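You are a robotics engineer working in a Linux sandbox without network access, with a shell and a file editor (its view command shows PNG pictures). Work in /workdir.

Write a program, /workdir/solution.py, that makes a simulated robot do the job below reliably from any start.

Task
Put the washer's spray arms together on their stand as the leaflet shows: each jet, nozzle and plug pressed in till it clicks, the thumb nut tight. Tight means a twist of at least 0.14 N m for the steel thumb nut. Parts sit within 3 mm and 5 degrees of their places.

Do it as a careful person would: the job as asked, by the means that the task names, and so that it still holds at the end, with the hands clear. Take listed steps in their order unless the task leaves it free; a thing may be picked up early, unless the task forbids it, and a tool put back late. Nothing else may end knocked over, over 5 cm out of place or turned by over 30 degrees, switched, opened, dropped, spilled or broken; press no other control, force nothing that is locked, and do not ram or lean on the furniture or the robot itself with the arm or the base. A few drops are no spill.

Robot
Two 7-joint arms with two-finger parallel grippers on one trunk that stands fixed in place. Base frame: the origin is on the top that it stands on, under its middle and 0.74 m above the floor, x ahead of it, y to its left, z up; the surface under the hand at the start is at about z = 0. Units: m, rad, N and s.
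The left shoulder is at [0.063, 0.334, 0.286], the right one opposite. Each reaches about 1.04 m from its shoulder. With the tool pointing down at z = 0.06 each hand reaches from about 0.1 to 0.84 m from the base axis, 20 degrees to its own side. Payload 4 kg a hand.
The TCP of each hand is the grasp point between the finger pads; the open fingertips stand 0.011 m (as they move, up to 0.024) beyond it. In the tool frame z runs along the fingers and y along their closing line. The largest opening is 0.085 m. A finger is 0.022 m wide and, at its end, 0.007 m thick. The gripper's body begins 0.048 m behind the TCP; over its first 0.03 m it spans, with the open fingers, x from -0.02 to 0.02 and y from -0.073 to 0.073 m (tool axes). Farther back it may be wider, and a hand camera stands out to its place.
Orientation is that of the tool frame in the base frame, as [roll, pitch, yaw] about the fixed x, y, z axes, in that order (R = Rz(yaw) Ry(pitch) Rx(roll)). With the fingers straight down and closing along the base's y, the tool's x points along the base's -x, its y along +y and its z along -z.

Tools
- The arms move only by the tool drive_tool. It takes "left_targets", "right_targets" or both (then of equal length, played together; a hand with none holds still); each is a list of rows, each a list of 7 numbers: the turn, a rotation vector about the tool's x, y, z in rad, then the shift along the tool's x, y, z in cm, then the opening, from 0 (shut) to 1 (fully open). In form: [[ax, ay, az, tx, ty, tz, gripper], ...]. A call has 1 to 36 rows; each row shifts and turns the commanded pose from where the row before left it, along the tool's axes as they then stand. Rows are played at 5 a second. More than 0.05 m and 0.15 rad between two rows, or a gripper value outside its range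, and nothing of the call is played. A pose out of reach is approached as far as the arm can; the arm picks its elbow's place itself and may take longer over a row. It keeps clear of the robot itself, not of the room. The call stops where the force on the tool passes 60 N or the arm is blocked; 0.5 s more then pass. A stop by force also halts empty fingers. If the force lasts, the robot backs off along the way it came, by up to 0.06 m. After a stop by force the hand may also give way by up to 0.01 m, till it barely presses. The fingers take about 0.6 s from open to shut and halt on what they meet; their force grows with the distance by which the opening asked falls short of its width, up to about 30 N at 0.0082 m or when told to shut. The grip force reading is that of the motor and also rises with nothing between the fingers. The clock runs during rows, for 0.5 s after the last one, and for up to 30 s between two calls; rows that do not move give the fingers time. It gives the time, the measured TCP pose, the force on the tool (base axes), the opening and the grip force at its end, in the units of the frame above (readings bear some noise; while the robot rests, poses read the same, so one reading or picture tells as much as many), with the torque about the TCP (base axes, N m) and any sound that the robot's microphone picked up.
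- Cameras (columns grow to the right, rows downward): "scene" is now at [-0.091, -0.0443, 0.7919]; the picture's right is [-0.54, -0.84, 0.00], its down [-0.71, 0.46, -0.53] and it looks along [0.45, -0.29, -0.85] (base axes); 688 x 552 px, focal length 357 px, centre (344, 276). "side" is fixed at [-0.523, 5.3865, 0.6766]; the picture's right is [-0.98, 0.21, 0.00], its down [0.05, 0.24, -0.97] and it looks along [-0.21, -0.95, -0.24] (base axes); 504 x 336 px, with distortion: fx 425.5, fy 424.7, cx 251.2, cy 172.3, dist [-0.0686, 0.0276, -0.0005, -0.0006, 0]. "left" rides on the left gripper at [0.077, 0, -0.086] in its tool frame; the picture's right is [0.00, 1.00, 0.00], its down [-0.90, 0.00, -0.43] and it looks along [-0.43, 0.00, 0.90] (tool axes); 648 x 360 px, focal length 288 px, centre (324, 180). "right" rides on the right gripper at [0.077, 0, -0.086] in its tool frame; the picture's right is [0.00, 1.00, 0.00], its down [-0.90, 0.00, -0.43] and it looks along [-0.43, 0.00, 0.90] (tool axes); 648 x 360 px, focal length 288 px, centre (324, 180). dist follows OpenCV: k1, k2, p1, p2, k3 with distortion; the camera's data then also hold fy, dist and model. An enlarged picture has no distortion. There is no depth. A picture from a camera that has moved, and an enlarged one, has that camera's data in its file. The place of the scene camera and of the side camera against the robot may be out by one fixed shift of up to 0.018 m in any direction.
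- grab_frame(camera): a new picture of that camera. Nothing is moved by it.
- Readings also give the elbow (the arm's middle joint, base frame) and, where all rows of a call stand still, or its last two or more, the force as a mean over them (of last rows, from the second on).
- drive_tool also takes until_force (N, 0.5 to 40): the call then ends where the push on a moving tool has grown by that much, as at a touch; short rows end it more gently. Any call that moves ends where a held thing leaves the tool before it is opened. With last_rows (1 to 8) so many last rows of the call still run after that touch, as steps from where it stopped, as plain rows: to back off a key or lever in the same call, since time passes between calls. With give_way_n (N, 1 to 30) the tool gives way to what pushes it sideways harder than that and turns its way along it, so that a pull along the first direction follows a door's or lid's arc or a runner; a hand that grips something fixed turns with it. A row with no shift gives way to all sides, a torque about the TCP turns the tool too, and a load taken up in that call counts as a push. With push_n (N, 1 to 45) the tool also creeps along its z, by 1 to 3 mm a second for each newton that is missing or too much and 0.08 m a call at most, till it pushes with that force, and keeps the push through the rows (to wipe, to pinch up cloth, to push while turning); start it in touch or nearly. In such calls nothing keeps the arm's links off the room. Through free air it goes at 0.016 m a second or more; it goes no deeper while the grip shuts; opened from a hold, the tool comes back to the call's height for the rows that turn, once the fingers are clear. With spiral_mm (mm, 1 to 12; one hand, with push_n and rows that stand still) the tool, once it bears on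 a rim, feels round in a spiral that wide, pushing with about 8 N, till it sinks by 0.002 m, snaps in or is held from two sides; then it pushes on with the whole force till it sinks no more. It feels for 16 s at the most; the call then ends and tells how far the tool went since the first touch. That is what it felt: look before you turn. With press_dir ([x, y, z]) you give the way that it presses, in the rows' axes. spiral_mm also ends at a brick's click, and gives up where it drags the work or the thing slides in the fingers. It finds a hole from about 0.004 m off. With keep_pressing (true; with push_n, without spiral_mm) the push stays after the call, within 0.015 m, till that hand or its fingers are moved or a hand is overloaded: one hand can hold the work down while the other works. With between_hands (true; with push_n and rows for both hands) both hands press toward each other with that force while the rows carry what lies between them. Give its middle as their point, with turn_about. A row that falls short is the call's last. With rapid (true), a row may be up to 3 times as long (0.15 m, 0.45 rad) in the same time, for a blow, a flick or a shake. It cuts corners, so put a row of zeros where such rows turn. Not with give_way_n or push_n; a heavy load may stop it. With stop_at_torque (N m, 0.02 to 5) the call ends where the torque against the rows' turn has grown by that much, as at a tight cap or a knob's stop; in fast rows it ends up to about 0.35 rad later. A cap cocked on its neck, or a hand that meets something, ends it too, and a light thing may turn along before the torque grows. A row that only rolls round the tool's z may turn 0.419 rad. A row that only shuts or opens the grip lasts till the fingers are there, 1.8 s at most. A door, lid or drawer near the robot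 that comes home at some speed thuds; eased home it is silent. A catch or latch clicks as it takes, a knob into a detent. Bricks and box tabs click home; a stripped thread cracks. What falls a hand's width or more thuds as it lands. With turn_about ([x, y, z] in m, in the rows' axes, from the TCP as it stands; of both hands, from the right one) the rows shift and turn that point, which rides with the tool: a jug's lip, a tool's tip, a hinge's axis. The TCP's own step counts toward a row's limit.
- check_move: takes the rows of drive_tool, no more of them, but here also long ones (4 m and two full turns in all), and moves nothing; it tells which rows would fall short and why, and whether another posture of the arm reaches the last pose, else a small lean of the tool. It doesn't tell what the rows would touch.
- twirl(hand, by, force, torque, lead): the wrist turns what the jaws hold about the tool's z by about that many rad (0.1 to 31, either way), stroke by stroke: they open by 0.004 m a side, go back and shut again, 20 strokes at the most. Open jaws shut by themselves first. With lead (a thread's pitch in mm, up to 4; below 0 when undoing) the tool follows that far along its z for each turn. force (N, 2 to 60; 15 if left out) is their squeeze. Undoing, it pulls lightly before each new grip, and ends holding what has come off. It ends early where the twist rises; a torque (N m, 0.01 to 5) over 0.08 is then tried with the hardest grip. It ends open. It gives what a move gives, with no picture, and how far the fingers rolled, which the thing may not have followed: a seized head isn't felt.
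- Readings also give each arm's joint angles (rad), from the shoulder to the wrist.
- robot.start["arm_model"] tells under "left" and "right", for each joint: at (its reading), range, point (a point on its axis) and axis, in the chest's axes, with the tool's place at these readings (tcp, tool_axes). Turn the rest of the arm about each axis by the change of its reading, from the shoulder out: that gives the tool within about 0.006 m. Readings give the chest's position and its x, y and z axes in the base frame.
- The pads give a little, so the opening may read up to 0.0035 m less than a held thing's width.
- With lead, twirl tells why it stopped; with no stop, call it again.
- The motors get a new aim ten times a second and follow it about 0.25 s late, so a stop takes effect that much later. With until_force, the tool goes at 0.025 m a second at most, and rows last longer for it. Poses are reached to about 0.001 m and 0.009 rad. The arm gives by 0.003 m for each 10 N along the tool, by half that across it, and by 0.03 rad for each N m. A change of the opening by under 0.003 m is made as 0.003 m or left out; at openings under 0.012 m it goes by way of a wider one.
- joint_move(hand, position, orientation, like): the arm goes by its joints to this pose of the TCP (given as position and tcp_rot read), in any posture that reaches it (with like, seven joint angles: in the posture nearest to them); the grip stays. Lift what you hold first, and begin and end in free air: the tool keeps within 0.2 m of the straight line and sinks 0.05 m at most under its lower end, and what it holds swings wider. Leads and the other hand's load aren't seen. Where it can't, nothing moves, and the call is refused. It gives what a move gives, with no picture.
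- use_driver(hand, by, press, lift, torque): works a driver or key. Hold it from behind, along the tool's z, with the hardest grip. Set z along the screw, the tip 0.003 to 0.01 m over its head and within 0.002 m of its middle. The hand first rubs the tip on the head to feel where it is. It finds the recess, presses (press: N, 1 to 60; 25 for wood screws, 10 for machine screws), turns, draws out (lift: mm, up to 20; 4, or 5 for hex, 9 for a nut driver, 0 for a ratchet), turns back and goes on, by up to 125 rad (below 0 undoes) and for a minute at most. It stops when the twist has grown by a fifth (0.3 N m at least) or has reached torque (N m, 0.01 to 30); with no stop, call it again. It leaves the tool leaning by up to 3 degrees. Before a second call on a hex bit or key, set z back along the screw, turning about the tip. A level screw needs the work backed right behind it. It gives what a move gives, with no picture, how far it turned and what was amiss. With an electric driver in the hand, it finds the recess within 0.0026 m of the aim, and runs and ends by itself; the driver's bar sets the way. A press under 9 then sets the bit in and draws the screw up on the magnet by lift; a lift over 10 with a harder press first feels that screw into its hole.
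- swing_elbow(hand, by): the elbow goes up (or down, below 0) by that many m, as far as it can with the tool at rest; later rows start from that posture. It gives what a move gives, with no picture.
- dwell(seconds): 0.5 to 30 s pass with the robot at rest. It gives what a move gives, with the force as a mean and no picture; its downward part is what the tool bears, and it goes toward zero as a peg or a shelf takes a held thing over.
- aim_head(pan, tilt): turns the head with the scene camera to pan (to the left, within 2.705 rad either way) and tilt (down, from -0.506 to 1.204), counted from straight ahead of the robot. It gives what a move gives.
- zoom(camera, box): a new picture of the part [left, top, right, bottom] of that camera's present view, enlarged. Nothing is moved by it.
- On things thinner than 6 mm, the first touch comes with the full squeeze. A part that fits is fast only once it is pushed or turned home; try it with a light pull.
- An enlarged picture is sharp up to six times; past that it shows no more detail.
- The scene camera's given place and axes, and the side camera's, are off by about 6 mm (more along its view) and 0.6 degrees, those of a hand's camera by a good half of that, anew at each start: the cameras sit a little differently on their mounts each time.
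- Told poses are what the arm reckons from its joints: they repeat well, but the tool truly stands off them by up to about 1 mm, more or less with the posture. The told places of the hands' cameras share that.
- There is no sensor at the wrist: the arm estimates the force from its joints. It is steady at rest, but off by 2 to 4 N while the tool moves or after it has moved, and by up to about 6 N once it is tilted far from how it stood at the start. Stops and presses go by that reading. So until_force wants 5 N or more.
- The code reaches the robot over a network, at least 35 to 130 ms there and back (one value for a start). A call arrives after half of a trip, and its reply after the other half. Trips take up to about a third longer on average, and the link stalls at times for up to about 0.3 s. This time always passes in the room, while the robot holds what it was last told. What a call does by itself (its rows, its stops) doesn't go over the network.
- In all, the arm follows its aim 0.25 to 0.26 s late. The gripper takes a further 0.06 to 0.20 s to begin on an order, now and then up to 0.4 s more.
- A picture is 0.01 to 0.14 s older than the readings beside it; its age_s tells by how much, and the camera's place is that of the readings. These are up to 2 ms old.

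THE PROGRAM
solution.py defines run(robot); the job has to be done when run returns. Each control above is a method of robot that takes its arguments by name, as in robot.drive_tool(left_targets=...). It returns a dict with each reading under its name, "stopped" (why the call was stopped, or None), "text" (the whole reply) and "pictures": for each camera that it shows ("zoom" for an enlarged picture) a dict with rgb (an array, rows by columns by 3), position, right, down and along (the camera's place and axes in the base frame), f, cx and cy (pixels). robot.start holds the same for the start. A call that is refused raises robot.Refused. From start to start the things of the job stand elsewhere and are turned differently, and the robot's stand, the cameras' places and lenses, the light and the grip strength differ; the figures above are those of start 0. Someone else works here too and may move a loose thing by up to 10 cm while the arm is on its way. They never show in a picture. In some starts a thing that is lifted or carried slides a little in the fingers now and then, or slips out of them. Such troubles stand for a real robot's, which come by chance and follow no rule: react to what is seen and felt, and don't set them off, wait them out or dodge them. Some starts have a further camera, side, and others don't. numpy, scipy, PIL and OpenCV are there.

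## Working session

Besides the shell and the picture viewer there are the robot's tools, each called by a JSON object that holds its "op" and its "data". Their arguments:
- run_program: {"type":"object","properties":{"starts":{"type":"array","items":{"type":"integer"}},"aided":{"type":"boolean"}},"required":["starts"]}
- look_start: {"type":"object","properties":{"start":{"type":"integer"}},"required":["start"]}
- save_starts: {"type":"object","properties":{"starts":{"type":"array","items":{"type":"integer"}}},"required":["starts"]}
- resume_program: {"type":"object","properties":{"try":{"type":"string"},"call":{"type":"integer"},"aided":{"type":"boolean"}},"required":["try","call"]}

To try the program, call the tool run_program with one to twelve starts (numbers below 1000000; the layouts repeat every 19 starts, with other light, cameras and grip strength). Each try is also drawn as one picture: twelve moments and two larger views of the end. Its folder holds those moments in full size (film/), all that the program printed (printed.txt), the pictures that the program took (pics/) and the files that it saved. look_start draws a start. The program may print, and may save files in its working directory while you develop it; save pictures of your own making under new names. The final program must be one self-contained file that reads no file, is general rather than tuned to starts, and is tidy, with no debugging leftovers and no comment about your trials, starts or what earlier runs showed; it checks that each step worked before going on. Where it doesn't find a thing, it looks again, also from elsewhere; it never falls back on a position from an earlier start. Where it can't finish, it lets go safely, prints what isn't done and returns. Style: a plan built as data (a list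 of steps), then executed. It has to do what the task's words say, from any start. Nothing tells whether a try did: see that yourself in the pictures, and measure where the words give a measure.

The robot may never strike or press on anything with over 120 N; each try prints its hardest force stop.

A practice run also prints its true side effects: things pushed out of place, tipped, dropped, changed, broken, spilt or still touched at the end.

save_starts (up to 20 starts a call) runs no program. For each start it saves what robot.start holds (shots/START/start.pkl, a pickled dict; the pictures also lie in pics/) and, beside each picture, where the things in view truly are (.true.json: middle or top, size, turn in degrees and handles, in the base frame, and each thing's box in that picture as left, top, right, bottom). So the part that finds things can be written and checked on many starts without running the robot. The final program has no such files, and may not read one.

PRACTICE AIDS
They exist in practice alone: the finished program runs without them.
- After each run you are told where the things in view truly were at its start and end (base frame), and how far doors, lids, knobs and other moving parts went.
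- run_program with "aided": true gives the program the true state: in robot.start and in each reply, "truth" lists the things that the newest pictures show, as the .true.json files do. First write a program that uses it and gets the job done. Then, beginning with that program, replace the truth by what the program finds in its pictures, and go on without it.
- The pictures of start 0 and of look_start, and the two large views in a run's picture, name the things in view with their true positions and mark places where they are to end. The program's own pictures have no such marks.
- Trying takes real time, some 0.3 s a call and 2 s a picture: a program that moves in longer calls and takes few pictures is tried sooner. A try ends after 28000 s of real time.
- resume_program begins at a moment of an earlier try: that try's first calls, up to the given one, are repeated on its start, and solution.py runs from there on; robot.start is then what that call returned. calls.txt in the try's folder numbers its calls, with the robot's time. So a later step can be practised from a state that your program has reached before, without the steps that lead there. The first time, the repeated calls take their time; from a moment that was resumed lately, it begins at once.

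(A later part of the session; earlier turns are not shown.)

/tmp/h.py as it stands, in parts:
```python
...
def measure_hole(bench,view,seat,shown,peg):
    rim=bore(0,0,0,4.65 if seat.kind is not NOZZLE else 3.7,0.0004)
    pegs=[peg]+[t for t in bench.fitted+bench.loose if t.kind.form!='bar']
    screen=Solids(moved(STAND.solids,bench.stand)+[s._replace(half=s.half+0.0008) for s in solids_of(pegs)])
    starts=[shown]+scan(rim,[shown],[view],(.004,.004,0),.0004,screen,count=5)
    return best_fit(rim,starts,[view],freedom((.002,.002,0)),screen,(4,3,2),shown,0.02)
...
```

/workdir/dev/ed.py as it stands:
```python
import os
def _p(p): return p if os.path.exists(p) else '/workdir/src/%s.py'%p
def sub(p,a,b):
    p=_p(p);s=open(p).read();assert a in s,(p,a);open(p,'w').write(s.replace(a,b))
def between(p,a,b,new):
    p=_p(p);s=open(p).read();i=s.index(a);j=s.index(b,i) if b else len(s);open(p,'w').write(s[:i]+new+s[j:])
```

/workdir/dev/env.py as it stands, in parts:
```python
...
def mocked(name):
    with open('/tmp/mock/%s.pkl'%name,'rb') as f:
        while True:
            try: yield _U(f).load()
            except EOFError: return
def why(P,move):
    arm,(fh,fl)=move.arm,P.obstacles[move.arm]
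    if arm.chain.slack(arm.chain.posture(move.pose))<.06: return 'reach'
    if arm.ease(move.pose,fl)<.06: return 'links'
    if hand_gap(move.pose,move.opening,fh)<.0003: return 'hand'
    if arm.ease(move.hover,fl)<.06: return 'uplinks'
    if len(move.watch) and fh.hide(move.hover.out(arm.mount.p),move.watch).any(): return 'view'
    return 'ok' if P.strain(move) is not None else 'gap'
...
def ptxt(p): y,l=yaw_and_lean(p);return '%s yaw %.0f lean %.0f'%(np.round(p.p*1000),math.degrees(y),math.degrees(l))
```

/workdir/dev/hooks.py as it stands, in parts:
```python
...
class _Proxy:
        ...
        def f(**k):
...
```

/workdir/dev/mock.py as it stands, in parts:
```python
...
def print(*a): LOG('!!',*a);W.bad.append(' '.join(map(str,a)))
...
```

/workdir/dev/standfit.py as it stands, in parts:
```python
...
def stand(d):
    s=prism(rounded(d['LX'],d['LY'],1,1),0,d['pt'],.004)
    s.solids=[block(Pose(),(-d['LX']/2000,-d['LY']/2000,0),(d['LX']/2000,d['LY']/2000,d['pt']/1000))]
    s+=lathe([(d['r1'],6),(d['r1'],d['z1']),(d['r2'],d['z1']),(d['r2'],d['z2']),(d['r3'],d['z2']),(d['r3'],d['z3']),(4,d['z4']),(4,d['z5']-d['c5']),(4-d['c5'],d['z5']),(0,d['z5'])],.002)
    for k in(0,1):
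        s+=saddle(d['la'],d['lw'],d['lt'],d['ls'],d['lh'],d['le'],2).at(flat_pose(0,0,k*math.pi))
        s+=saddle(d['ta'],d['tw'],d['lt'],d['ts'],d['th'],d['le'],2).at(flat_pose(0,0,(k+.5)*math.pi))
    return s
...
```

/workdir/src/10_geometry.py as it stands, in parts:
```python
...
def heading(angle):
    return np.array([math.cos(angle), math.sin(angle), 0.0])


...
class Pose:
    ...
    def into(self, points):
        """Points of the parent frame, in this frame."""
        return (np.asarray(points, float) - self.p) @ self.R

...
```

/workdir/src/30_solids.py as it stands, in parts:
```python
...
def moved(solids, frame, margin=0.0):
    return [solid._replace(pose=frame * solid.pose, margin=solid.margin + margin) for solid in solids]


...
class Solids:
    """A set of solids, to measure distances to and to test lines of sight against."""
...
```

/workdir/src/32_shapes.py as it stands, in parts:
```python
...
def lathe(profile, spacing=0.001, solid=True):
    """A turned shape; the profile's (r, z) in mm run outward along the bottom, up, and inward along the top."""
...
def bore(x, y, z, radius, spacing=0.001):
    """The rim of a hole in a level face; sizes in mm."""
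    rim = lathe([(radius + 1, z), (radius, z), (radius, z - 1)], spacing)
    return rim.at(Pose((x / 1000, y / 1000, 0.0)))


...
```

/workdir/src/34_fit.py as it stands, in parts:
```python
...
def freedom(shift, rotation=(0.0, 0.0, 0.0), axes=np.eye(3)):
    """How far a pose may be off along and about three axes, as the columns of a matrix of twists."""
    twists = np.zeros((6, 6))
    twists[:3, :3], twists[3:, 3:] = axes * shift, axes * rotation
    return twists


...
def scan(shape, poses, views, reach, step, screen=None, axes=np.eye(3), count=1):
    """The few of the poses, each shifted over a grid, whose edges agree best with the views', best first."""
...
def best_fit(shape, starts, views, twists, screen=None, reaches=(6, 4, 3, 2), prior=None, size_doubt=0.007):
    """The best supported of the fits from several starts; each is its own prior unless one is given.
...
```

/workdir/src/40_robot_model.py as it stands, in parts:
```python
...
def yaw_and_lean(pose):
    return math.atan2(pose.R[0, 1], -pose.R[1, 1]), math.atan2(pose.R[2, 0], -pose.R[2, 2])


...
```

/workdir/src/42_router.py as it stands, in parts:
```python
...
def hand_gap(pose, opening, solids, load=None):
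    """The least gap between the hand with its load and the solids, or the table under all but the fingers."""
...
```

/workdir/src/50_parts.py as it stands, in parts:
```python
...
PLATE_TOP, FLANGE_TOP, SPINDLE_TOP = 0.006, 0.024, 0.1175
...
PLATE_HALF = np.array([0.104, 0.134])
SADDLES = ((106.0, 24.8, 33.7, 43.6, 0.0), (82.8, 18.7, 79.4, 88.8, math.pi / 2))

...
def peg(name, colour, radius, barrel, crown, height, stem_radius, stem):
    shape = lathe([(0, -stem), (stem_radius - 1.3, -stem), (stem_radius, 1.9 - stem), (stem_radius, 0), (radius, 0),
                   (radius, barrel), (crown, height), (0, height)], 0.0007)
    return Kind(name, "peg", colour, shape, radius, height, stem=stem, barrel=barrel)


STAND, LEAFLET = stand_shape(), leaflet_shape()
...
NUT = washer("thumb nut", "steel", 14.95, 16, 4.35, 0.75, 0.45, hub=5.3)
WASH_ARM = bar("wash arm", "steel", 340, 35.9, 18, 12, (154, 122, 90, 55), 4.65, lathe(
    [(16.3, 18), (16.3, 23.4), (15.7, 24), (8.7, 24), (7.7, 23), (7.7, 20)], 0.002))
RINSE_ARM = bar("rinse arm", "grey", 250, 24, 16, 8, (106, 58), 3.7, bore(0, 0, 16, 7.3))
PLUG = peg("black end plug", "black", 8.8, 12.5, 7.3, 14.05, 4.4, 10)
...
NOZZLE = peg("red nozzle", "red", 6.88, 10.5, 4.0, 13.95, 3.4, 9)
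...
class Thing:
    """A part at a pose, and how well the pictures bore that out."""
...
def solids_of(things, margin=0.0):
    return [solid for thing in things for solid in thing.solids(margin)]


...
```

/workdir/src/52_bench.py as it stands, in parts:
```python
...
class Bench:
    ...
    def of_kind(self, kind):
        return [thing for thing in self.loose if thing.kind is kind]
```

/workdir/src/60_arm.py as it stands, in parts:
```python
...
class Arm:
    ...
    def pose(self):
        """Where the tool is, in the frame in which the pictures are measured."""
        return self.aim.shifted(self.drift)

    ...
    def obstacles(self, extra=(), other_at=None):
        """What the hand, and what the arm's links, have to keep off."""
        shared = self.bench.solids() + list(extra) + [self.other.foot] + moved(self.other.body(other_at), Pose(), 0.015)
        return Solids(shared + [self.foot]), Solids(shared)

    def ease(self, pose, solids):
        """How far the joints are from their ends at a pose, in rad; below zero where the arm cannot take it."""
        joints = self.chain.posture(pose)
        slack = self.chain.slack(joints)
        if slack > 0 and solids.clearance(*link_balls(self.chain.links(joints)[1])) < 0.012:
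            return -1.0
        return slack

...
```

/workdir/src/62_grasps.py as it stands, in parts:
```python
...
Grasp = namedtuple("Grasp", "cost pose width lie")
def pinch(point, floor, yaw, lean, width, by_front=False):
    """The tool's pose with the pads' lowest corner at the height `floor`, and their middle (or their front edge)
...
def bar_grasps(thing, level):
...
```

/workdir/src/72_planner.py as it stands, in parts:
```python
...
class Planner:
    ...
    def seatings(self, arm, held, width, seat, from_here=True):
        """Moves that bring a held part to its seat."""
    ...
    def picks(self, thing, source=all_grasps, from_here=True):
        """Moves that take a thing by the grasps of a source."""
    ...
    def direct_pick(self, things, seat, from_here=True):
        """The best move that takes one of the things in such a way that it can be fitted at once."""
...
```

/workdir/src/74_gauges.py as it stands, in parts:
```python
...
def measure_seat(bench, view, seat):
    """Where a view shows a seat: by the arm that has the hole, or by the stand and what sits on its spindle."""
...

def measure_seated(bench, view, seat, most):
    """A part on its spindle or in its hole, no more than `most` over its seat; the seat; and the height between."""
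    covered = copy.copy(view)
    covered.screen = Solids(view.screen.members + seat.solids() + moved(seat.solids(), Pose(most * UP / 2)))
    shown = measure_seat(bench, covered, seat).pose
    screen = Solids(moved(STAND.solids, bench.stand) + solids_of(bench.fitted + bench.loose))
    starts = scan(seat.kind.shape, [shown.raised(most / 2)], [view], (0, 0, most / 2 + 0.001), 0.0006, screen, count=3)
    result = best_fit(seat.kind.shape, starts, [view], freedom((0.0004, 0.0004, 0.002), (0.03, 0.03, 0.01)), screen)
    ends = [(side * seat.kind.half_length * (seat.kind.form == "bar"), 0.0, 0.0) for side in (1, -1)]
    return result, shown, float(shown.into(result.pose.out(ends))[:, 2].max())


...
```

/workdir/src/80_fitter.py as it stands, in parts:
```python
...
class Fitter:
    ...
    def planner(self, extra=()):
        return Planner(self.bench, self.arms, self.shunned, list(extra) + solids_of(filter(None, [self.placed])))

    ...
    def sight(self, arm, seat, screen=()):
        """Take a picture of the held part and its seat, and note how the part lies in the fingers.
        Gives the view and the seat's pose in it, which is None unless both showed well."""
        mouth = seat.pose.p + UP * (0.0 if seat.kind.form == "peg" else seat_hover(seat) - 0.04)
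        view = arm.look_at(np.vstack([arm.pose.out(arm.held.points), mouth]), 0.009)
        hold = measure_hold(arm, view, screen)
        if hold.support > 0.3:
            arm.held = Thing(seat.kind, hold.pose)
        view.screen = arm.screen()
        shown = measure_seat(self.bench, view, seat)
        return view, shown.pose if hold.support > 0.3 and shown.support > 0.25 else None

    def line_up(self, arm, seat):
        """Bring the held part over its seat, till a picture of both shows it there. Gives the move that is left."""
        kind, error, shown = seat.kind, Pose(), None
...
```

```bash
cd /workdir; cat /tmp/mock/5_0.log | tail -40; cat src/62_grasps.py
```

```text
#0 STEP keep the spacer sleeve within reach  cpu 1
#0 STEP keep the brass bush within reach  cpu 1
#0 STEP keep the thumb nut within reach  cpu 1
#0 STEP keep the black end plug within reach  cpu 1
#0 moved black end plug [0.012 0.144 0.009]
#11  gripped black end plug right cost 0.92 [ 405. -106.   33.] yaw 90 lean -15
#16  laid [ 0.05  -0.24   0.009]
#24  gripped black end plug right cost 1.97 [374.   1.  27.] yaw -56 lean 17
#30  laid [-0.11  -0.24   0.009]
#30 STEP keep the orange jet within reach  cpu 45
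#30 STEP keep the blue jet within reach  cpu 45
#30 STEP keep the red nozzle within reach  cpu 45
#30 STEP fit the bearing ring (0, 0, 24) cpu 45
#38  gripped bearing ring right cost 0.68 [182. 142.  26.] yaw -30 lean -39
#45 STEP fit the wash arm (0, 0, 34) cpu 49
#52  gripped wash arm right cost 0.93 [408. 101.  27.] yaw -1 lean -23
#53 slip wash arm [-0.123  0.067  0.009]
#54 !! fit the wash arm: the right arm was stopped: the held thing left the tool
#55 !! the wash arm has slipped from the fingers
#58  search wash arm 1 [ 0.374 -0.12   0.22 ] -> 1 3
#224  search wash arm 2 None -> 1 166
#224 !! fit the wash arm: there is no way to take the wash arm
#224 !! fit the wash arm: there is no way to take the wash arm
# ---------------------------------------------------------------- ways of holding a part

YAWS = np.arange(24) * math.pi / 12
FINGER_GAP = 0.0012
LEANS = (0.0, 0.27, -0.27, 0.52, -0.52, 0.66, -0.68, 0.8, 1.0)
FINE_LEANS = np.linspace(-0.75, 1.2, 27)

# `lie` is the part's pose once the fingers have closed and drawn it straight.
Grasp = namedtuple("Grasp", "cost pose width lie")


def pinch(point, floor, yaw, lean, width, by_front=False):
    """The tool's pose with the pads' lowest corner at the height `floor`, and their middle (or their front edge)
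    level with a point."""
    height, slope = point[2] - floor, max(math.tan(abs(lean)), 1e-6)
    back, front = -height * slope, min(height / slope, 2 * PAD_HALF_WIDTH / math.cos(lean) - height * slope)
    side, axes = math.copysign(1, lean), tool_axes(yaw, lean)
    corner = point - height * UP - side * (front if by_front else (back + front) / 2) * heading(yaw)
    return Pose(corner - axes @ (-side * PAD_HALF_WIDTH, 0.0, fingertip(width)), axes)


def bar_grasps(thing, level):
    kind, width = thing.kind, 2 * thing.kind.radius
    for yaw, offset, lean in itertools.product((thing.pose.yaw, thing.pose.yaw + math.pi),
                                               (0.0, 0.01, -0.01, 0.02, -0.02, 0.03, -0.03, 0.05, -0.05, 0.08, -0.08),
                                               (0.0, 0.2, -0.2, 0.4, -0.4, 0.6)):
        if abs(offset) < 0.04 or kind is RINSE_ARM:
            point = (*thing.pose.p[:2], level + 0.65 * kind.height) + offset * heading(yaw)
            cost = (45 if kind is WASH_ARM else 20) * abs(offset) + 1.2 * abs(lean)
            yield Grasp(cost, pinch(point, level + 0.002, yaw, lean, width), width, thing.pose)


def upright_grasps(thing, level, leans):
    kind, width = thing.kind, 2 * thing.kind.radius
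    floor = level + max(0.0015, kind.height - 0.012)
    point = np.array([*thing.middle[:2], (floor + 2 * (level + kind.height)) / 3])
    for yaw, lean in itertools.product(YAWS, leans):
        yield Grasp(abs(lean), pinch(point, floor, yaw, lean, width), width, thing.pose)


def axis_point(thing, level, z):
    """A point on the axis of a thing that lies on its side."""
    return np.array([*thing.pose.out((0.0, 0.0, z))[:2], level + thing.kind.radius])


def lying_grasps(thing, level, leans):
    """Grasps across the barrel, also a little askew, and from end to end."""
    kind, width, floor = thing.kind, 2 * thing.kind.radius, level + FINGER_GAP
    stemward, centre = math.atan2(-thing.axis[1], -thing.axis[0]), Pose(axis_point(thing, level, kind.barrel / 2))
    for side, skew, lean in itertools.product((0.0, math.pi), (0.0, 0.2, -0.2, 0.38, -0.38), leans):
        pose = pinch(centre.p, floor, stemward + side + skew, lean, width)
        lie = centre * flat_pose(0, 0, skew) * centre.inverse() * thing.pose
        yield Grasp(0.8 * abs(lean) + 3 * abs(skew), pose, width, lie)
    length = kind.height + kind.stem
    for side, lean in itertools.product((math.pi / 2, -math.pi / 2), leans) if abs(thing.axis[2]) < 0.2 else ():
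        pose = pinch(axis_point(thing, level, kind.height - length / 2), floor, stemward + side, lean, length)
        yield Grasp(0.7 + 0.8 * abs(lean), pose, length, thing.pose)


def head_grasps(thing, level):
    """Grasps of a lying peg from behind its head, which leave the stem standing out."""
    kind, width, stemward = thing.kind, 2 * thing.kind.radius, math.atan2(-thing.axis[1], -thing.axis[0])
    for cost, lean in ((0.0, 0.9), (0.25, 1.02), (0.5, 0.78)):
        overhang = (2 * PAD_HALF_WIDTH * math.sin(lean) + FINGER_GAP - kind.radius) / math.tan(lean)
        front = axis_point(thing, level, float(np.clip(overhang + 0.0065 - kind.stem, 0.0042, 0.0056)))
        pose = pinch(front, level + FINGER_GAP, stemward, lean, width, by_front=True)
        yield Grasp(cost, pose, width, thing.pose)


def fitting_grasps(thing, level):
    """The grasps after which a part can be fitted."""
    if thing.kind.form == "bar":
        return bar_grasps(thing, level)
    if thing.kind.form == "peg":
        return head_grasps(thing, level) if abs(thing.axis[2]) < 0.2 else ()
    return () if thing.is_lying else upright_grasps(thing, level, (0.0,) if thing.kind is NUT else LEANS)


def all_grasps(thing, level):
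    if thing.kind.form == "bar":
        return bar_grasps(thing, level)
    if thing.is_lying:
        return itertools.chain(lying_grasps(thing, level, LEANS), fitting_grasps(thing, level))
    return upright_grasps(thing, level, LEANS)


def tight_grasps(thing, level):
    """Grasps for a small thing in a tight spot: in finer steps, and also with the edge of the pads."""
    for grasp in (lying_grasps if thing.is_lying else upright_grasps)(thing, level, FINE_LEANS):
        yaw, lean = yaw_and_lean(grasp.pose)
        for shift in (0.0, 0.004, -0.004, 0.0075, -0.0075) if abs(lean) < 0.35 else (0.0,):
            yield Grasp(grasp.cost + 100 * abs(shift), grasp.pose.shifted(shift * heading(yaw)), grasp.width, grasp.lie)


def finger_foot(pose, width):
    """The height of the pads' lowest corner."""
    return min(pose.out((x, y, fingertip(width)))[2] for x in (-PAD_HALF_WIDTH, PAD_HALF_WIDTH)
               for y in (-width / 2, width / 2))


def placing(held, width, goal, level):
    """The tool's pose that brings a held part to a goal, or as close over it as keeps the fingers above a level;
    and by how much that falls short."""
    pose = goal * held.pose.inverse()
    short = max(0.0, level + 0.0009 - finger_foot(pose, width))
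    return pose.raised(short), short


def rolled(held, pose):
    """A lying part's pose, rolled about its axis so that the fingers that hold it point down as far as they can;
    for one that is held by its ends, also with the fingers leaning."""
    fingers, down = held.pose.R[2], -pose.R[2]
    upright = math.atan2(down[1], down[0]) - math.atan2(fingers[1], fingers[0])
    leans = (0.0, 0.3, -0.3, 0.6, -0.6) if abs(held.axis[1]) > 0.7 else (0.0,)
    return [pose * flat_pose(0, 0, upright + lean) for lean in leans]
```

```bash
cd /workdir; python - <<'E'
exec(open('dev/ed.py').read())
sub('74_gauges','''def measure_seated(''','''def measure_hole(bench, view, peg, shown):
    """Where a view shows the rim of a hole that is about at a pose, with a held peg near it."""
    rim = bore(0, 0, 0, (RINSE_ARM if peg.kind is NOZZLE else WASH_ARM).hole_radius, 0.0004)
    small = solids_of(thing for thing in [peg] + bench.fitted + bench.loose if thing.kind.form != "bar")
    screen = Solids(moved(STAND.solids, bench.stand) + [solid._replace(half=solid.half + 0.0008) for solid in small])
    starts = [shown] + scan(rim, [shown], [view], (0.004, 0.004, 0.0), 0.0004, screen, count=5)
    return best_fit(rim, starts, [view], freedom((0.002, 0.002, 0.0)), screen, (4, 3, 2), shown, 0.02)


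def measure_seated(''')
sub('80_fitter','''        shown = measure_seat(self.bench, view, seat)
''','''        shown = measure_seat(self.bench, view, seat)
        if seat.kind.form == "peg":
            rim = measure_hole(self.bench, view, Thing(seat.kind, arm.pose * arm.held.pose), shown.pose)
            shown = rim if rim.support > 0.7 and rim.seen > 0.12 else shown
''')
sub('74_gauges','''rim = bore(0, 0, 0, (RINSE_ARM if peg.kind is NOZZLE else WASH_ARM).hole_radius, 0.0004)''','''rim = bore(0, 0, 0, HOLE_RADII[peg.kind is NOZZLE], 0.0004)''')
sub('50_parts','''SADDLES = (''','''HOLE_RADII = (4.65, 3.7)
SADDLES = (''')
sub('50_parts','''(154, 122, 90, 55), 4.65, lathe(''','''(154, 122, 90, 55), HOLE_RADII[0], lathe(''')
sub('50_parts','''(106, 58), 3.7, bore''','''(106, 58), HOLE_RADII[1], bore''')
E
cat src/52_bench.py; grep -B6 -A8 "left the tool\|slipped" runs/038_start*/log.txt | grep -v "survey pic\|>> joint" | cut -c1-170 | head -120
```

```text
# ---------------------------------------------------------------- what is known of the bench

WORK_AREA = np.array([(-0.45, -0.62), (0.4, 0.64)])
BOARD_TOP = 0.014


class Bench:
    """The stand; the leaflet and the work place, given in the stand's frame; and the parts, loose or fitted."""

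    def __init__(self, stand, leaflet):
        self.stand, self.leaflet = stand, leaflet
        self.boards, self.loose, self.fitted = [], [], []
        self.chart = Chart(stand.p[:2] + WORK_AREA[0], stand.p[:2] + WORK_AREA[1], 0.003)
        self.wood = np.zeros(self.chart.shape, bool)

    def holds(self, points, border=0.0):
        local = self.stand.into(points)[..., :2]
        return np.all((local > WORK_AREA[0] + border) & (local < WORK_AREA[1] - border), axis=-1)

    def furniture(self):
        """The skirting, the walls, the next work place, the robot's mast and the leaflet."""
        stand = self.stand
        solids = [block(stand, (0.41, -1.0, 0.0), (0.6, 2.0, 0.1), 0.005),
                  block(stand, (0.42, -1.0, 0.0), (0.6, 2.0, 1.5), 0.008),
                  block(stand, (-1.0, -0.8, 0.0), (0.6, -0.635, 1.5), 0.015),
                  block(stand, (0.1, 0.68, 0.0), (0.41, 1.6, 0.27), 0.015),
                  block(stand, (-0.45, 0.68, 0.0), (0.1, 1.6, 0.06), 0.015),
                  drum(Pose(), 0.062, 0.0, 0.1, 0.008),
                  block(Pose(), (-0.12, -0.045, 0.1), (0.045, 0.045, 0.9), 0.015)]
        return solids + moved(LEAFLET.solids, stand * self.leaflet, 0.009)

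    def solids(self):
        plate, *uprights = moved(STAND.solids, self.stand)
        return (self.furniture() + self.boards + [plate] + moved(uprights, Pose(), 0.001)
                + solids_of(self.loose, 0.001) + solids_of(self.fitted))

    def shelves(self):
        """The level faces that a part may lie on, as boxes, the highest first."""
        boxes = moved(STAND.solids[:1], self.stand) + self.boards
        boxes += [thing.solids()[-1] for thing in self.loose + self.fitted if thing.kind.form == "bar"]
        return sorted(boxes, key=lambda shelf: -shelf.pose.p[2] - shelf.half[2])

    def levels_along(self, view, pixel, height):
        """Each level on which a thing may rest that shows at a pixel with a point `height` over its foot,
        with that point."""
        found = []
        for shelf in self.shelves():
            level = shelf.pose.p[2] + shelf.half[2]
            point = view.on_plane(pixel, level + height)
            if level + height < view.eye.p[2] and np.all(np.abs(shelf.pose.into(point)[:2]) < shelf.half[:2]):
                found.append((level, point))
                if level < 0.03:
                    return found
        return found + [(0.0, view.on_plane(pixel, height))]

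    def level_under(self, thing):
        for shelf in self.shelves():
            level = shelf.pose.p[2] + shelf.half[2]
            if level < thing.middle[2] and np.all(np.abs(shelf.pose.into(thing.middle)[:2]) < shelf.half[:2]):
                return level
        return 0.0

    def note_boards(self, view, is_wood, is_clear):
        """Add a view's wooden pixels to the chart, and box in each wooden patch."""
        points = np.concatenate([self.chart.points(0.002), self.chart.points(BOARD_TOP)])
        seen, wood = (np.minimum(*np.split(view.sample(np.float32(mask), view.pixels(points), cv2.BORDER_CONSTANT), 2))
                      for mask in (is_clear, is_wood))
        is_steep = unit(view.eye.p - self.chart.points(0.0))[..., 2] > 0.65
        self.wood = np.where(is_steep & (seen > 0.99), wood > 0.3, self.wood)
        patches = ndimage.binary_opening(ndimage.binary_closing(self.wood), iterations=2)
        labels, count = ndimage.label(patches)
        self.boards = []
        for label in range(1, count + 1):
            cells = np.argwhere(labels == label)
            if len(cells) * self.chart.cell ** 2 > 0.0015:
                (x, y), sides, angle = cv2.minAreaRect(self.chart.place(cells, 0.0)[:, :2].astype(np.float32))
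                half = np.array(sides) / 2 + self.chart.cell / 2
                frame = flat_pose(x, y, math.radians(angle))
                self.boards.append(block(frame, (*-half, 0.0), (*half, BOARD_TOP), 0.001))

    def note(self, thing):
        """Take in a sighting: of things that claim the same room, a bar stays, or else the better seen one."""
        def rank(one):
            return one.kind.form == "bar", one.merit

        rivals = [known for known in self.loose
                  if known.kind is thing.kind and thing.kind.form == "bar" or known.overlaps(thing)]
        if all(rank(thing) > rank(rival) for rival in rivals):
            self.loose = [known for known in self.loose if known not in rivals] + [thing]

    @contextlib.contextmanager
    def without(self, thing):
        loose = self.loose
        self.loose = [other for other in loose if other is not thing]
        try:
            yield
        finally:
            self.loose = loose

    def of_kind(self, kind):
        return [thing for thing in self.loose if thing.kind is kind]
runs/038_start1/log.txt-#1108 1774s   seated pic 135 sup 0.79 seen 0.91 size 0.2 height 0.1 tilt 0.1 
runs/038_start1/log.txt-#1108 1774s STEP fit the thumb nut (0, 0, 104) real 1923 cpu 372
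runs/038_start1/log.txt-#1110 1779s  travel right True [ 516.7 -293.6   61.6] yaw -75 lean 0 0.2s
runs/038_start1/log.txt-#1115 1784s  feel short 0.5 F [1.8 0.2 1.6] w 41.3
runs/038_start1/log.txt-#1117 1786s  gripped thumb nut (0.0,) cost 0.33 w 30.0
runs/038_start1/log.txt:#1118 1788s !! fit the thumb nut: the right arm was stopped: stopped (right hand): the held thing left the tool; the commanded pose is now the mea
runs/038_start1/log.txt:#1119 1788s !! the thumb nut has slipped from the fingers
runs/038_start1/log.txt-#1119 1788s  search thumb nut 1 [ 0.5 -0.3  0.1]
runs/038_start1/log.txt-#1120 1793s  travel right True [ 427.1 -300.   256.6] yaw -0 lean 15 0.2s
runs/038_start1/log.txt-#1124 1803s  travel right True [ 507.  -295.5   61.6] yaw -0 lean 0 0.2s
runs/038_start1/log.txt-#1130 1808s  feel short 0.3 F [ 0.  -0.2 -1.1] w 41.5
runs/038_start1/log.txt-#1132 1811s  gripped thumb nut (0.0,) cost 0.40 w 29.3
--
runs/038_start2/log.txt-#37 118s STEP keep the blue jet within reach  real 194 cpu 60
runs/038_start2/log.txt-#37 118s  berths 408 12.3s
runs/038_start2/log.txt-#40 159s  travel left True [369.3 -80.   68.3] yaw -56 lean -17 0.2s
runs/038_start2/log.txt-#46 171s  feel short 0.9 F [0.5 0.1 1.5] w 32.4
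runs/038_start2/log.txt-#48 173s  gripped blue jet None cost 2.80 w 25.2
runs/038_start2/log.txt:#50 177s !! keep the blue jet within reach: the left arm was stopped: stopped (left hand): the held thing left the tool; the commanded pose is now
runs/038_start2/log.txt:#51 178s !! the blue jet has slipped from the fingers
runs/038_start2/log.txt-#51 178s  search blue jet 4 [0.4 0.  0.1]
runs/038_start2/log.txt-#52 181s  travel left True [327.1   0.  256.6] yaw -0 lean 15 0.2s
runs/038_start2/log.txt-#54 181s  berths 372 11.1s
runs/038_start2/log.txt-#56 209s  travel left True [388.1  17.2  62.7] yaw -87 lean -17 0.1s
runs/038_start2/log.txt-#61 215s  feel short 0.3 F [-0.7  0.8  1.1] w 28.8
--
runs/038_start2/log.txt-#426 705s  feel short 0.3 F [-1.  -0.7  1.8] w 16.8
runs/038_start2/log.txt-#428 708s  laid down [130.  200.    8.4]
runs/038_start2/log.txt-#431 724s  travel right True [491.6  56.1  59.9] yaw -30 lean 52 0.3s
runs/038_start2/log.txt-#436 728s  feel short 1.1 F [-2.6 -0.7  1.6] w 27.1
runs/038_start2/log.txt-#438 730s  gripped orange jet (0.9,) cost 0.00 w 16.8
runs/038_start2/log.txt:#440 735s !! fit the orange jet: the right arm was stopped: stopped (right hand): the held thing left the tool; the commanded pose is now the meas
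runs/038_start2/log.txt:#441 736s !! the orange jet has slipped from the fingers
runs/038_start2/log.txt-#441 736s  search orange jet 1 [ 0.5 -0.2  0.1]
runs/038_start2/log.txt-#442 738s  travel right True [ 448.5 -148.5  256.6] yaw -45 lean 15 0.2s
runs/038_start2/log.txt-#444 738s  berths 372 7.5s
runs/038_start2/log.txt-#445 758s  travel right True [ 137.7 -609.5  390. ] yaw -74 lean 0 0.3s
runs/038_start2/log.txt-#449 768s  travel left True [ 448.9 -197.8   68.3] yaw 50 lean 17 0.4s
--
runs/038_start2/log.txt-#914 1432s  travel right True [456.5  53.3  57.4] yaw -30 lean 18 0.2s
runs/038_start2/log.txt-#916 1435s  feel short 0.2 F [-1.4  2.   1.1] w 13.9
runs/038_start2/log.txt-#918 1437s  laid down [ 90.  200.    6.9]
runs/038_start2/log.txt-#921 1442s  travel right True [451.1  56.4  59.9] yaw -30 lean 52 0.3s
runs/038_start2/log.txt-#927 1447s  feel short 0.6 F [-2.2  0.2  1.9] w 26.4
runs/038_start2/log.txt:#929 1449s >> drive_tool {} ['stopped in row 2 (right hand): the held thing left the tool; the commanded pose is now the measured one']
runs/038_start2/log.txt:#929 1449s !! fit the red nozzle: the right arm was stopped: stopped in row 2 (right hand): the held thing left the tool; the commanded pose is no
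runs/038_start2/log.txt:#930 1450s !! the red nozzle has slipped from the fingers
runs/038_start2/log.txt-#930 1450s  search red nozzle 2 [0.5 0.1 0. ]
runs/038_start2/log.txt-#931 1454s  travel right True [448.5 151.5 256.6] yaw -45 lean 15 0.2s
runs/038_start2/log.txt-#935 1473s  travel right True [455.6  55.   61.2] yaw 148 lean 45 0.2s
runs/038_start2/log.txt-#941 1479s  feel short 0.6 F [0.6 1.1 3.3] w 25.9
runs/038_start2/log.txt-#943 1481s  gripped red nozzle (0.78,) cost 0.50 w 13.9
--
runs/038_start5/log.txt-#701 1199s  feel short 0.5 F [ 0.  -0.7  1.5] w 24.0
runs/038_start5/log.txt-#703 1201s  laid down [ 10. 240.   8.]
runs/038_start5/log.txt-#705 1204s  travel right True [384.1  89.  116. ] yaw -0 lean 0 0.0s
runs/038_start5/log.txt-#711 1215s  feel short 0.3 F [ 0.9 -0.6  1. ] w 37.2
runs/038_start5/log.txt-#713 1217s  gripped rinse arm (0.0, 0.0) cost 0.19 w 24.0
runs/038_start5/log.txt:#714 1219s !! fit the rinse arm: the right arm was stopped: stopped (right hand): the held thing left the tool; the commanded pose is now the meas
runs/038_start5/log.txt:#715 1220s !! the rinse arm has slipped from the fingers
runs/038_start5/log.txt-#715 1220s  search rinse arm 1 [0.4 0.1 0.1]
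runs/038_start5/log.txt-#716 1222s  travel right True [327.1 100.  256.6] yaw -0 lean 15 0.1s
runs/038_start5/log.txt-#720 1233s  travel right True [415.7  24.3 117.7] yaw 4 lean -11 0.1s
runs/038_start5/log.txt-#725 1244s  feel short 0.7 F [ 0.7 -0.6  0.9] w 36.0
runs/038_start5/log.txt-#727 1246s  gripped rinse arm (0.03, -0.2) cost 0.85 w 24.0
--
runs/038_start6/log.txt-#369 615s  felt -1.6
runs/038_start6/log.txt-#370 616s STEP fit the orange jet (0, 122, 52) real 703 cpu 136
runs/038_start6/log.txt-#373 627s  travel right True [613.6 -77.8  59.9] yaw -52 lean 52 0.4s
runs/038_start6/log.txt-#378 632s  feel short 0.3 F [-0.8 -0.7  0. ] w 28.8
runs/038_start6/log.txt-#380 634s  gripped orange jet (0.9,) cost 0.00 w 16.8
runs/038_start6/log.txt:#383 641s !! fit the orange jet: the right arm was stopped: stopped (right hand): the held thing left the tool; the commanded pose is now the meas
runs/038_start6/log.txt:#384 642s !! the orange jet has slipped from the fingers
runs/038_start6/log.txt-#384 642s  search orange jet 2 [ 0.4 -0.3  0.1]
runs/038_start6/log.txt-#385 644s  travel right True [ 348.5 -248.5  256.6] yaw -45 lean 15 0.1s
runs/038_start6/log.txt-#387 644s  berths 2544 12.8s
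runs/038_start6/log.txt-#389 676s  travel right True [ 428.  -277.7   62.7] yaw 37 lean -17 0.1s
runs/038_start6/log.txt-#391 676s  search orange jet 2 [ 0.4 -0.3  0. ]
--
runs/038_start6/log.txt-#749 1141s  felt -2.0
runs/038_start6/log.txt-#750 1142s STEP fit the red nozzle (-58, 0, 96) real 1294 cpu 230
runs/038_start6/log.txt-#753 1150s  travel right True [ 339.4 -653.    59.9] yaw 89 lean 52 0.2s
runs/038_start6/log.txt-#759 1156s  feel short 0.6 F [ 4.8 -2.2  3.9] w 26.0
runs/038_start6/log.txt-#761 1158s  gripped red nozzle (0.9,) cost 0.43 w 14.0
runs/038_start6/log.txt:#763 1167s !! fit the red nozzle: the right arm was stopped: stopped (right hand): the held thing left the tool; the commanded pose is now the mea
runs/038_start6/log.txt:#764 1168s !! the red nozzle has slipped from the fingers
runs/038_start6/log.txt-#764 1168s  search red nozzle 3 [ 0.3 -0.5  0.1]
runs/038_start6/log.txt-#765 1173s  travel right True [ 248.5 -451.5  256.6] yaw 45 lean 15 0.1s
runs/038_start6/log.txt-#769 1183s  travel right True [ 272.7 -575.    65.9] yaw 89 lean 52 0.1s
runs/038_start6/log.txt-#775 1188s  feel short 0.5 F [ 3.4 -2.8  5.3] w 26.0
runs/038_start6/log.txt-#777 1190s  gripped red nozzle (0.9,) cost 0.81 w 13.7
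```

```bash
cd /workdir; python - <<'E'
exec(open('dev/ed.py').read())
between('62_grasps','def bar_grasps','def upright_grasps','''def bar_grasps(thing, level):
    """Grasps across a spray arm, near its middle; the high ones clear the stand's plate."""
    kind, width = thing.kind, 2 * thing.kind.radius
    offsets = (0.0, 0.01, -0.01, 0.02, -0.02, 0.03, -0.03) + (0.05, -0.05, 0.08, -0.08) * (kind is RINSE_ARM)
    for yaw, offset, lean, (high, floor) in itertools.product(
            (thing.pose.yaw, thing.pose.yaw + math.pi), offsets, (0.0, 0.2, -0.2, 0.4, -0.4, 0.6),
            ((0.0, 0.002), (1.0, PLATE_TOP + 0.002))):
        point = (*thing.pose.p[:2], level + 0.65 * kind.height + high * 0.002) + offset * heading(yaw)
        cost = (45 if kind is WASH_ARM else 20) * abs(offset) + 1.2 * abs(lean) + high
        yield Grasp(cost, pinch(point, level + floor, yaw, lean, width), width, thing.pose)


''')
E
cat > /tmp/t.py <<'E'
exec(open('dev/env.py').read())
d=[d for d in mocked('5_0') if d['tag']=='setback'][-1];f=d['fitter'];P=f.planner();t=f.bench.of_kind(WASH_ARM)[0]
print(f.bench.stand.into(t.middle),math.degrees(t.pose.yaw-f.bench.stand.yaw))
print(Counter(why(P,m) for m in P.picks(t)));m=P.direct_pick([t],d['seat']);print(m and (m.cost,ptxt(m.pose)))
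E
python /tmp/t.py; cat /tmp/mock/all0.txt; tail -30 /tmp/mock/4_0.log
```

```text
[-0.122  0.067  0.009] 90.0
Counter({'reach': 492, 'hand': 324, 'ok': 186, 'uplinks': 4, 'gap': 2})
(np.float64(2.2498287613335104), '[252. -70.  33.] yaw 90 lean -23')
2 0 OK calls 416 clock 837 cpu 86 slips 0 moves 3 {}
1 0 OK calls 548 clock 1064 cpu 184 slips 0 moves 2 {'the black end plug could not be lined up': 2}
3 0 OK calls 450 clock 877 cpu 116 slips 0 moves 2 {}
5 0 FAIL fit the wash arm calls 224 clock 522 cpu 95 slips 1 moves 1 {'full search wash arm': 1, 'there is no way to take the wash arm': 2}
#189  gripped blue jet right cost 0.22 [132. 151.  28.] yaw 180 lean 15
#194  laid [0.05  0.24  0.008]
#202  gripped blue jet right cost 0.00 [332. 176.  25.] yaw 120 lean 52
#211 STEP fit the orange jet (0, 122, 52) cpu 106
#222  gripped orange jet right cost 0.58 [391. 151.  26.] yaw -0 lean 45
#233 STEP fit the orange jet (0, -122, 52) cpu 108
#233 moved orange jet [0.17  0.393 0.008]
#239  search orange jet 1 [0.349 0.329 0.008] -> 1 3
#245  gripped orange jet right cost 0.61 [448. 336.  28.] yaw 118 lean 30
#252  laid [0.05  0.24  0.008]
#262  gripped orange jet right cost 0.00 [331. 180.  25.] yaw 120 lean 52
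#272 STEP fit the black end plug (0, 154, 52) cpu 119
#280  gripped black end plug left cost 0.42 [357. 406.  28.] yaw -57 lean -30
#285  laid [0.13  0.32  0.009]
#296  gripped black end plug right cost 0.19 [390. 263.  25.] yaw 30 lean 52
#305 STEP fit the black end plug (0, -154, 52) cpu 128
#314  gripped black end plug left cost 0.60 [233. 443.  28.] yaw 62 lean -30
#319  laid [0.05  0.24  0.009]
#330  gripped black end plug right cost 0.00 [332. 177.  25.] yaw 120 lean 52
#340 STEP fit the spacer sleeve (0, 0, 58) cpu 139
#340 moved spacer sleeve [ 0.118 -0.239  0.027]
#347  search spacer sleeve 1 [ 0.321 -0.235  0.011] -> 1 3
#353  gripped spacer sleeve left cost 0.27 [ 396. -284.   52.] yaw -135 lean 15
#360 STEP fit the rinse arm (0, 0, 80) cpu 141
#367  gripped rinse arm left cost 0.02 [ 284. -291.   26.] yaw 176 lean 0
#375 STEP fit the red nozzle (58, 0, 96) cpu 142
#383  gripped red nozzle left cost 0.00 [ 292. -355.   25.] yaw -120 lean 52
#392 STEP fit the red nozzle (-58, 0, 96) cpu 143
#400  gripped red nozzle left cost 0.73 [ 112. -209.   26.] yaw -135 lean 46
#407  laid [ 0.13  -0.24   0.007]
```

```bash
cd /workdir; cat /tmp/mock/1_0.log | grep -B8 -A8 "lined up" | head -60; cat src/40_robot_model.py
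```

```text
#255  gripped black end plug left cost 0.15 [451.  42.  25.] yaw -27 lean 0
#260  laid [0.13  0.2   0.009]
#268  gripped black end plug left cost 0.00 [513.  64.  25.] yaw -120 lean 52
#277 STEP fit the black end plug (0, -154, 52) cpu 103
#277 moved black end plug [-0.05   0.058  0.015]
#287  gripped black end plug left cost 0.77 [325. -91.  31.] yaw 22 lean 0
#292  laid [-0.19   0.08   0.009]
#301  gripped black end plug left cost 0.21 [203. -71.  25.] yaw 180 lean 52
#303 !! fit the black end plug: the black end plug could not be lined up
#310  laid [-0.11  -0.24   0.009]
#320  gripped black end plug left cost 0.22 [ 270. -383.   28.] yaw -120 lean 15
#325  laid [-0.19  -0.28   0.009]
#333  gripped black end plug left cost 0.05 [ 196. -415.   25.] yaw -120 lean 52
#335 !! fit the black end plug: the black end plug could not be lined up
#342  laid [-0.11  -0.24   0.009]
#349  gripped black end plug left cost 0.14 [ 274. -376.   25.] yaw -120 lean 52
#357 STEP fit the spacer sleeve (0, 0, 58) cpu 138
#364  gripped spacer sleeve left cost 0.27 [ 540. -232.   36.] yaw 90 lean -15
#371 STEP fit the rinse arm (0, 0, 80) cpu 139
#380  gripped rinse arm right cost 0.25 [ 466. -439.   28.] yaw -48 lean -11
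#388 STEP fit the red nozzle (58, 0, 96) cpu 140
#396  gripped red nozzle right cost 0.74 [ 258. -604.   25.] yaw 171 lean 52
# ---------------------------------------------------------------- the robot's shape and kinematics

WIDEST = 0.085
PAD_HALF_WIDTH, PAD_THICKNESS, PAD_LENGTH = 0.011, 0.007, 0.0375
LINK_RADII = (0.056, 0.052, 0.048)
JOINT_STIFFNESS = np.array([1100.0] * 4 + [500.0] * 3)
TOOL_GIVE = np.diag([0.00015, 0.00015, 0.0003])


def fingertip(opening):
    """How far the fingertips stand beyond the TCP."""
    return math.sqrt(0.05715 ** 2 - (opening / 2 - 0.0057) ** 2) - 0.0328


def finger_solids(opening):
    tip, inner, tool = fingertip(opening), opening / 2, Pose()
    solids = []
    for side in (1, -1):
        solids += [block(tool, (-PAD_HALF_WIDTH, side * inner, tip - PAD_LENGTH),
                         (PAD_HALF_WIDTH, side * (inner + PAD_THICKNESS), tip)),
                   block(tool, (-0.0085, side * (inner + PAD_THICKNESS), tip - PAD_LENGTH),
                         (0.0085, side * (inner + 0.0135), tip - 0.0065))]
    return solids


def palm_solids(opening):
    """The heel of the hand, its palm and the finger links, in the tool's frame."""
    tip, inner, tool = fingertip(opening), opening / 2, Pose()
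    solids = [block(tool, (-0.019, -0.02, -0.062), (0.019, 0.02, -0.046)),
              block(tool, (-0.019, -0.04, -0.1), (0.019, 0.04, -0.062))]
    for side in (1, -1):
        hinge, knee = (0.0, side * (inner + 0.008), tip - 0.043), (0.0, side * (inner + 0.025), tip - 0.052)
        knuckle = (0.0, side * (0.057 + 0.11 * opening), -0.062 - 0.25 * opening)
        for a, b, half_width in ((hinge, knee, 0.0135), (knee, knuckle, 0.0135),
                                 (knuckle, (0.0, side * 0.03, -0.088), 0.008),
                                 (hinge, (0.0, side * 0.0127, -0.083), 0.0195)):
            length = np.linalg.norm(np.subtract(b, a))
            along = unit(np.subtract(b, a))
            frame = Pose(a, np.column_stack([(1.0, 0.0, 0.0), np.cross(along, (1.0, 0.0, 0.0)), along]))
            solids.append(block(frame, (-half_width, -0.006, -0.005), (half_width, 0.006, length + 0.005)))
    return solids


def wrist_solids():
    """The gripper's body, and the cameras and the box that stand out from it, in the tool's frame."""
    tool = Pose()
    return [drum(tool, 0.039, -0.2, -0.098),
            block(tool, (-0.056, -0.019, -0.118), (-0.031, 0.019, -0.08)),
            block(CAMERA_MOUNT, (-0.015, -0.014, -0.027), (0.015, 0.014, -0.001)),
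            rod((0.037, 0.0, -0.118), (0.07, 0.0, -0.103), 0.007),
            block(tool, (0.036, -0.046, -0.166), (0.081, 0.046, -0.134))]


@functools.lru_cache(maxsize=None)
def hand_balls(opening_mm):
    """The hand as clusters of (points, radius) in the tool's frame: fingers, heel, palm and wrist."""
    opening = opening_mm / 1000
    heel, *palm = palm_solids(opening)
    return [(np.vstack([surface(solid, spacing) for solid in solids]), radius)
            for solids, spacing, radius in ((finger_solids(opening), 0.0075, 0.0), ([heel], 0.007, 0.002),
                                            (palm, 0.014, 0.002), (wrist_solids(), 0.018, 0.004))]


class Chain:
    """The kinematics of one arm."""

    def __init__(self, model, chest):
        self.axes = unit(model["axis"]) @ chest.R.T
        self.points = chest.out(model["point"])
        self.zero = np.array(model["at"])
        self.limits = np.array(model["range"])
        self.tool = chest * Pose(model["tcp"], Rotation.from_matrix(np.transpose(model["tool_axes"])).as_matrix())
        self.sense = np.sign(self.axes[0, 2])
        self.shoulder = np.array([*self.points[0, :2], self.points[1, 2]])
        self.upper, self.fore, self.hand = np.linalg.norm(
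            np.diff([self.points[1], self.points[3], self.points[5], self.tool.p], axis=0), axis=1)

    def forward(self, joints):
        """The tool's pose, the elbow and the wrist."""
        R, shift, points = np.eye(3), np.zeros(3), []
        for axis, point, angle in zip(self.axes, self.points, joints - self.zero):
            points.append(shift + R @ point)
            R = R @ turn(axis * angle)
            shift = points[-1] - R @ point
        return Pose(shift, R) * self.tool, points[3], points[5]

    def posture(self, pose):
        """The joints that give a pose with the elbow as high as it goes; None if the pose is out of reach."""
        x, y, z = pose.p - self.hand * pose.R[:, 2] - self.shoulder
        cosine = (x * x + y * y + z * z - self.upper ** 2 - self.fore ** 2) / (2 * self.upper * self.fore)
        if abs(cosine) >= 1:
            return None
        bend, bearing = math.acos(cosine), math.atan2(y, x)
        pitch = math.atan2(math.hypot(x, y), z) - math.atan2(self.fore * math.sin(bend), self.upper + self.fore * cosine)
        wrist = (about_z(bearing) @ about_y(pitch + bend)).T @ pose.R * (-1, -1, 1)
        twist, roll = math.atan2(wrist[1, 2], wrist[0, 2]), math.atan2(wrist[2, 1], -wrist[2, 0])
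        wrist_bend = math.atan2(math.hypot(wrist[0, 2], wrist[1, 2]), wrist[2, 2])
        return np.array([self.sense * bearing, pitch, 0.0, bend, -self.sense * twist, wrist_bend, -self.sense * roll])

    def slack(self, joints):
        """How far a posture is from the joints' ends, from a stretched elbow or wrist and from having the wrist
        over or behind the shoulder, in rad."""
        if joints is None:
            return -1.0
        outreach = self.upper * math.sin(joints[1]) + self.fore * math.sin(joints[1] + joints[3])
        return min(*(self.limits[:, 1] - np.abs(joints)), joints[3] - 0.25, joints[5] - 0.3,
                   5 * (outreach - 0.14), 2.2 - abs(joints[0]))

    def give(self, joints, point):
        """How far a point of the tool yields to a force, as a matrix in m for each N."""
        tool = self.forward(joints)[0]
        levers = 1000 * np.array([self.forward(joints + step)[0].out(point) - tool.out(point) for step in np.eye(7) / 1000])
        return levers.T @ (levers / JOINT_STIFFNESS[:, None]) + tool.R @ TOOL_GIVE @ tool.R.T

    def links(self, joints):
        """The tool's pose; and upper arm, forearm and wrist as (from, to, radius)."""
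        tool, elbow, wrist = self.forward(joints)
        return tool, list(zip((self.shoulder, elbow, wrist), (elbow, wrist, tool.out((0.0, 0.0, -0.2))), LINK_RADII))


def link_balls(links):
    steps = np.linspace(0.0, 1.0, 9)[:, None]
    return (np.vstack([a + steps * (b - a) for a, b, _ in links]),
            np.repeat([radius for _, _, radius in links], len(steps)))


def yaw_and_lean(pose):
    return math.atan2(pose.R[0, 1], -pose.R[1, 1]), math.atan2(pose.R[2, 0], -pose.R[2, 2])


def straight(start, goal, step=0.045, angle=0.14):
    """Poses along the straight way to a goal."""
    shift, rotation = goal.p - start.p, turn_of(start.R.T @ goal.R)
    count = max(1, math.ceil(np.linalg.norm(shift) / step), math.ceil(np.linalg.norm(rotation) / angle))
    return [Pose(start.p + shift * k / count, start.R @ turn(rotation * k / count)) for k in range(1, count + 1)]
```

```bash
cd /workdir; cat > /tmp/t.py <<'E'
exec(open('dev/env.py').read())
for d in [d for d in mocked('1_0') if d['tag']=='setback' and 'lined' in d['what']]:
    f=d['fitter'];P=f.planner();a=f.holder;seat=d['seat'];print(ptxt(a.pose),a.held.axis,a.held.pose.p*1000,len(f.shunned))
    M=list(P.seatings(a,a.held,a.opening,seat));print(len(M),[(round(math.degrees(yaw_and_lean(m.pose)[0])),why(P,m)) for m in M if why(P,m)!='reach'])
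    print([(round(math.degrees(yaw_and_lean(m.pose)[0])),round(a.ease(m.pose,P.obstacles[a][1]),2),round(1000*hand_gap(m.pose,m.opening,P.obstacles[a][0]),1)) for m in M if why(P,m) not in('reach','links')])
E
python /tmp/t.py; cat /tmp/mock/all0.txt
```

```text
[ 384. -289.   92.] yaw 60 lean -38 [-0.648  0.009 -0.762] [ 1.154  0.284 27.261] 0
24 [(30, 'hand'), (45, 'hand'), (60, 'hand'), (75, 'view'), (90, 'hand'), (150, 'hand'), (165, 'links'), (180, 'links'), (-165, 'links')]
[(30, np.float64(0.08), np.float64(-3.5)), (45, np.float64(0.61), np.float64(-1.1)), (60, np.float64(0.62), np.float64(-1.3)), (75, np.float64(0.35), np.float64(1.0)), (90, np.float64(0.1), np.float64(-7.6)), (150, np.float64(0.24), np.float64(-3.1))]
[ 384. -289.   92.] yaw 60 lean -38 [-0.646  0.014 -0.763] [ 1.121 -0.092 26.98 ] 0
24 [(30, 'hand'), (45, 'hand'), (60, 'hand'), (75, 'view'), (90, 'hand'), (150, 'hand'), (165, 'links'), (-180, 'links'), (-165, 'links')]
[(30, np.float64(0.09), np.float64(-3.6)), (45, np.float64(0.62), np.float64(-0.8)), (60, np.float64(0.61), np.float64(-0.9)), (75, np.float64(0.34), np.float64(1.0)), (90, np.float64(0.1), np.float64(-7.4)), (150, np.float64(0.24), np.float64(-2.9))]
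2 0 OK calls 416 clock 837 cpu 86 slips 0 moves 3 {}
1 0 OK calls 548 clock 1064 cpu 184 slips 0 moves 2 {'the black end plug could not be lined up': 2}
3 0 OK calls 450 clock 877 cpu 116 slips 0 moves 2 {}
5 0 FAIL fit the wash arm calls 224 clock 522 cpu 95 slips 1 moves 1 {'full search wash arm': 1, 'there is no way to take the wash arm': 2}
```

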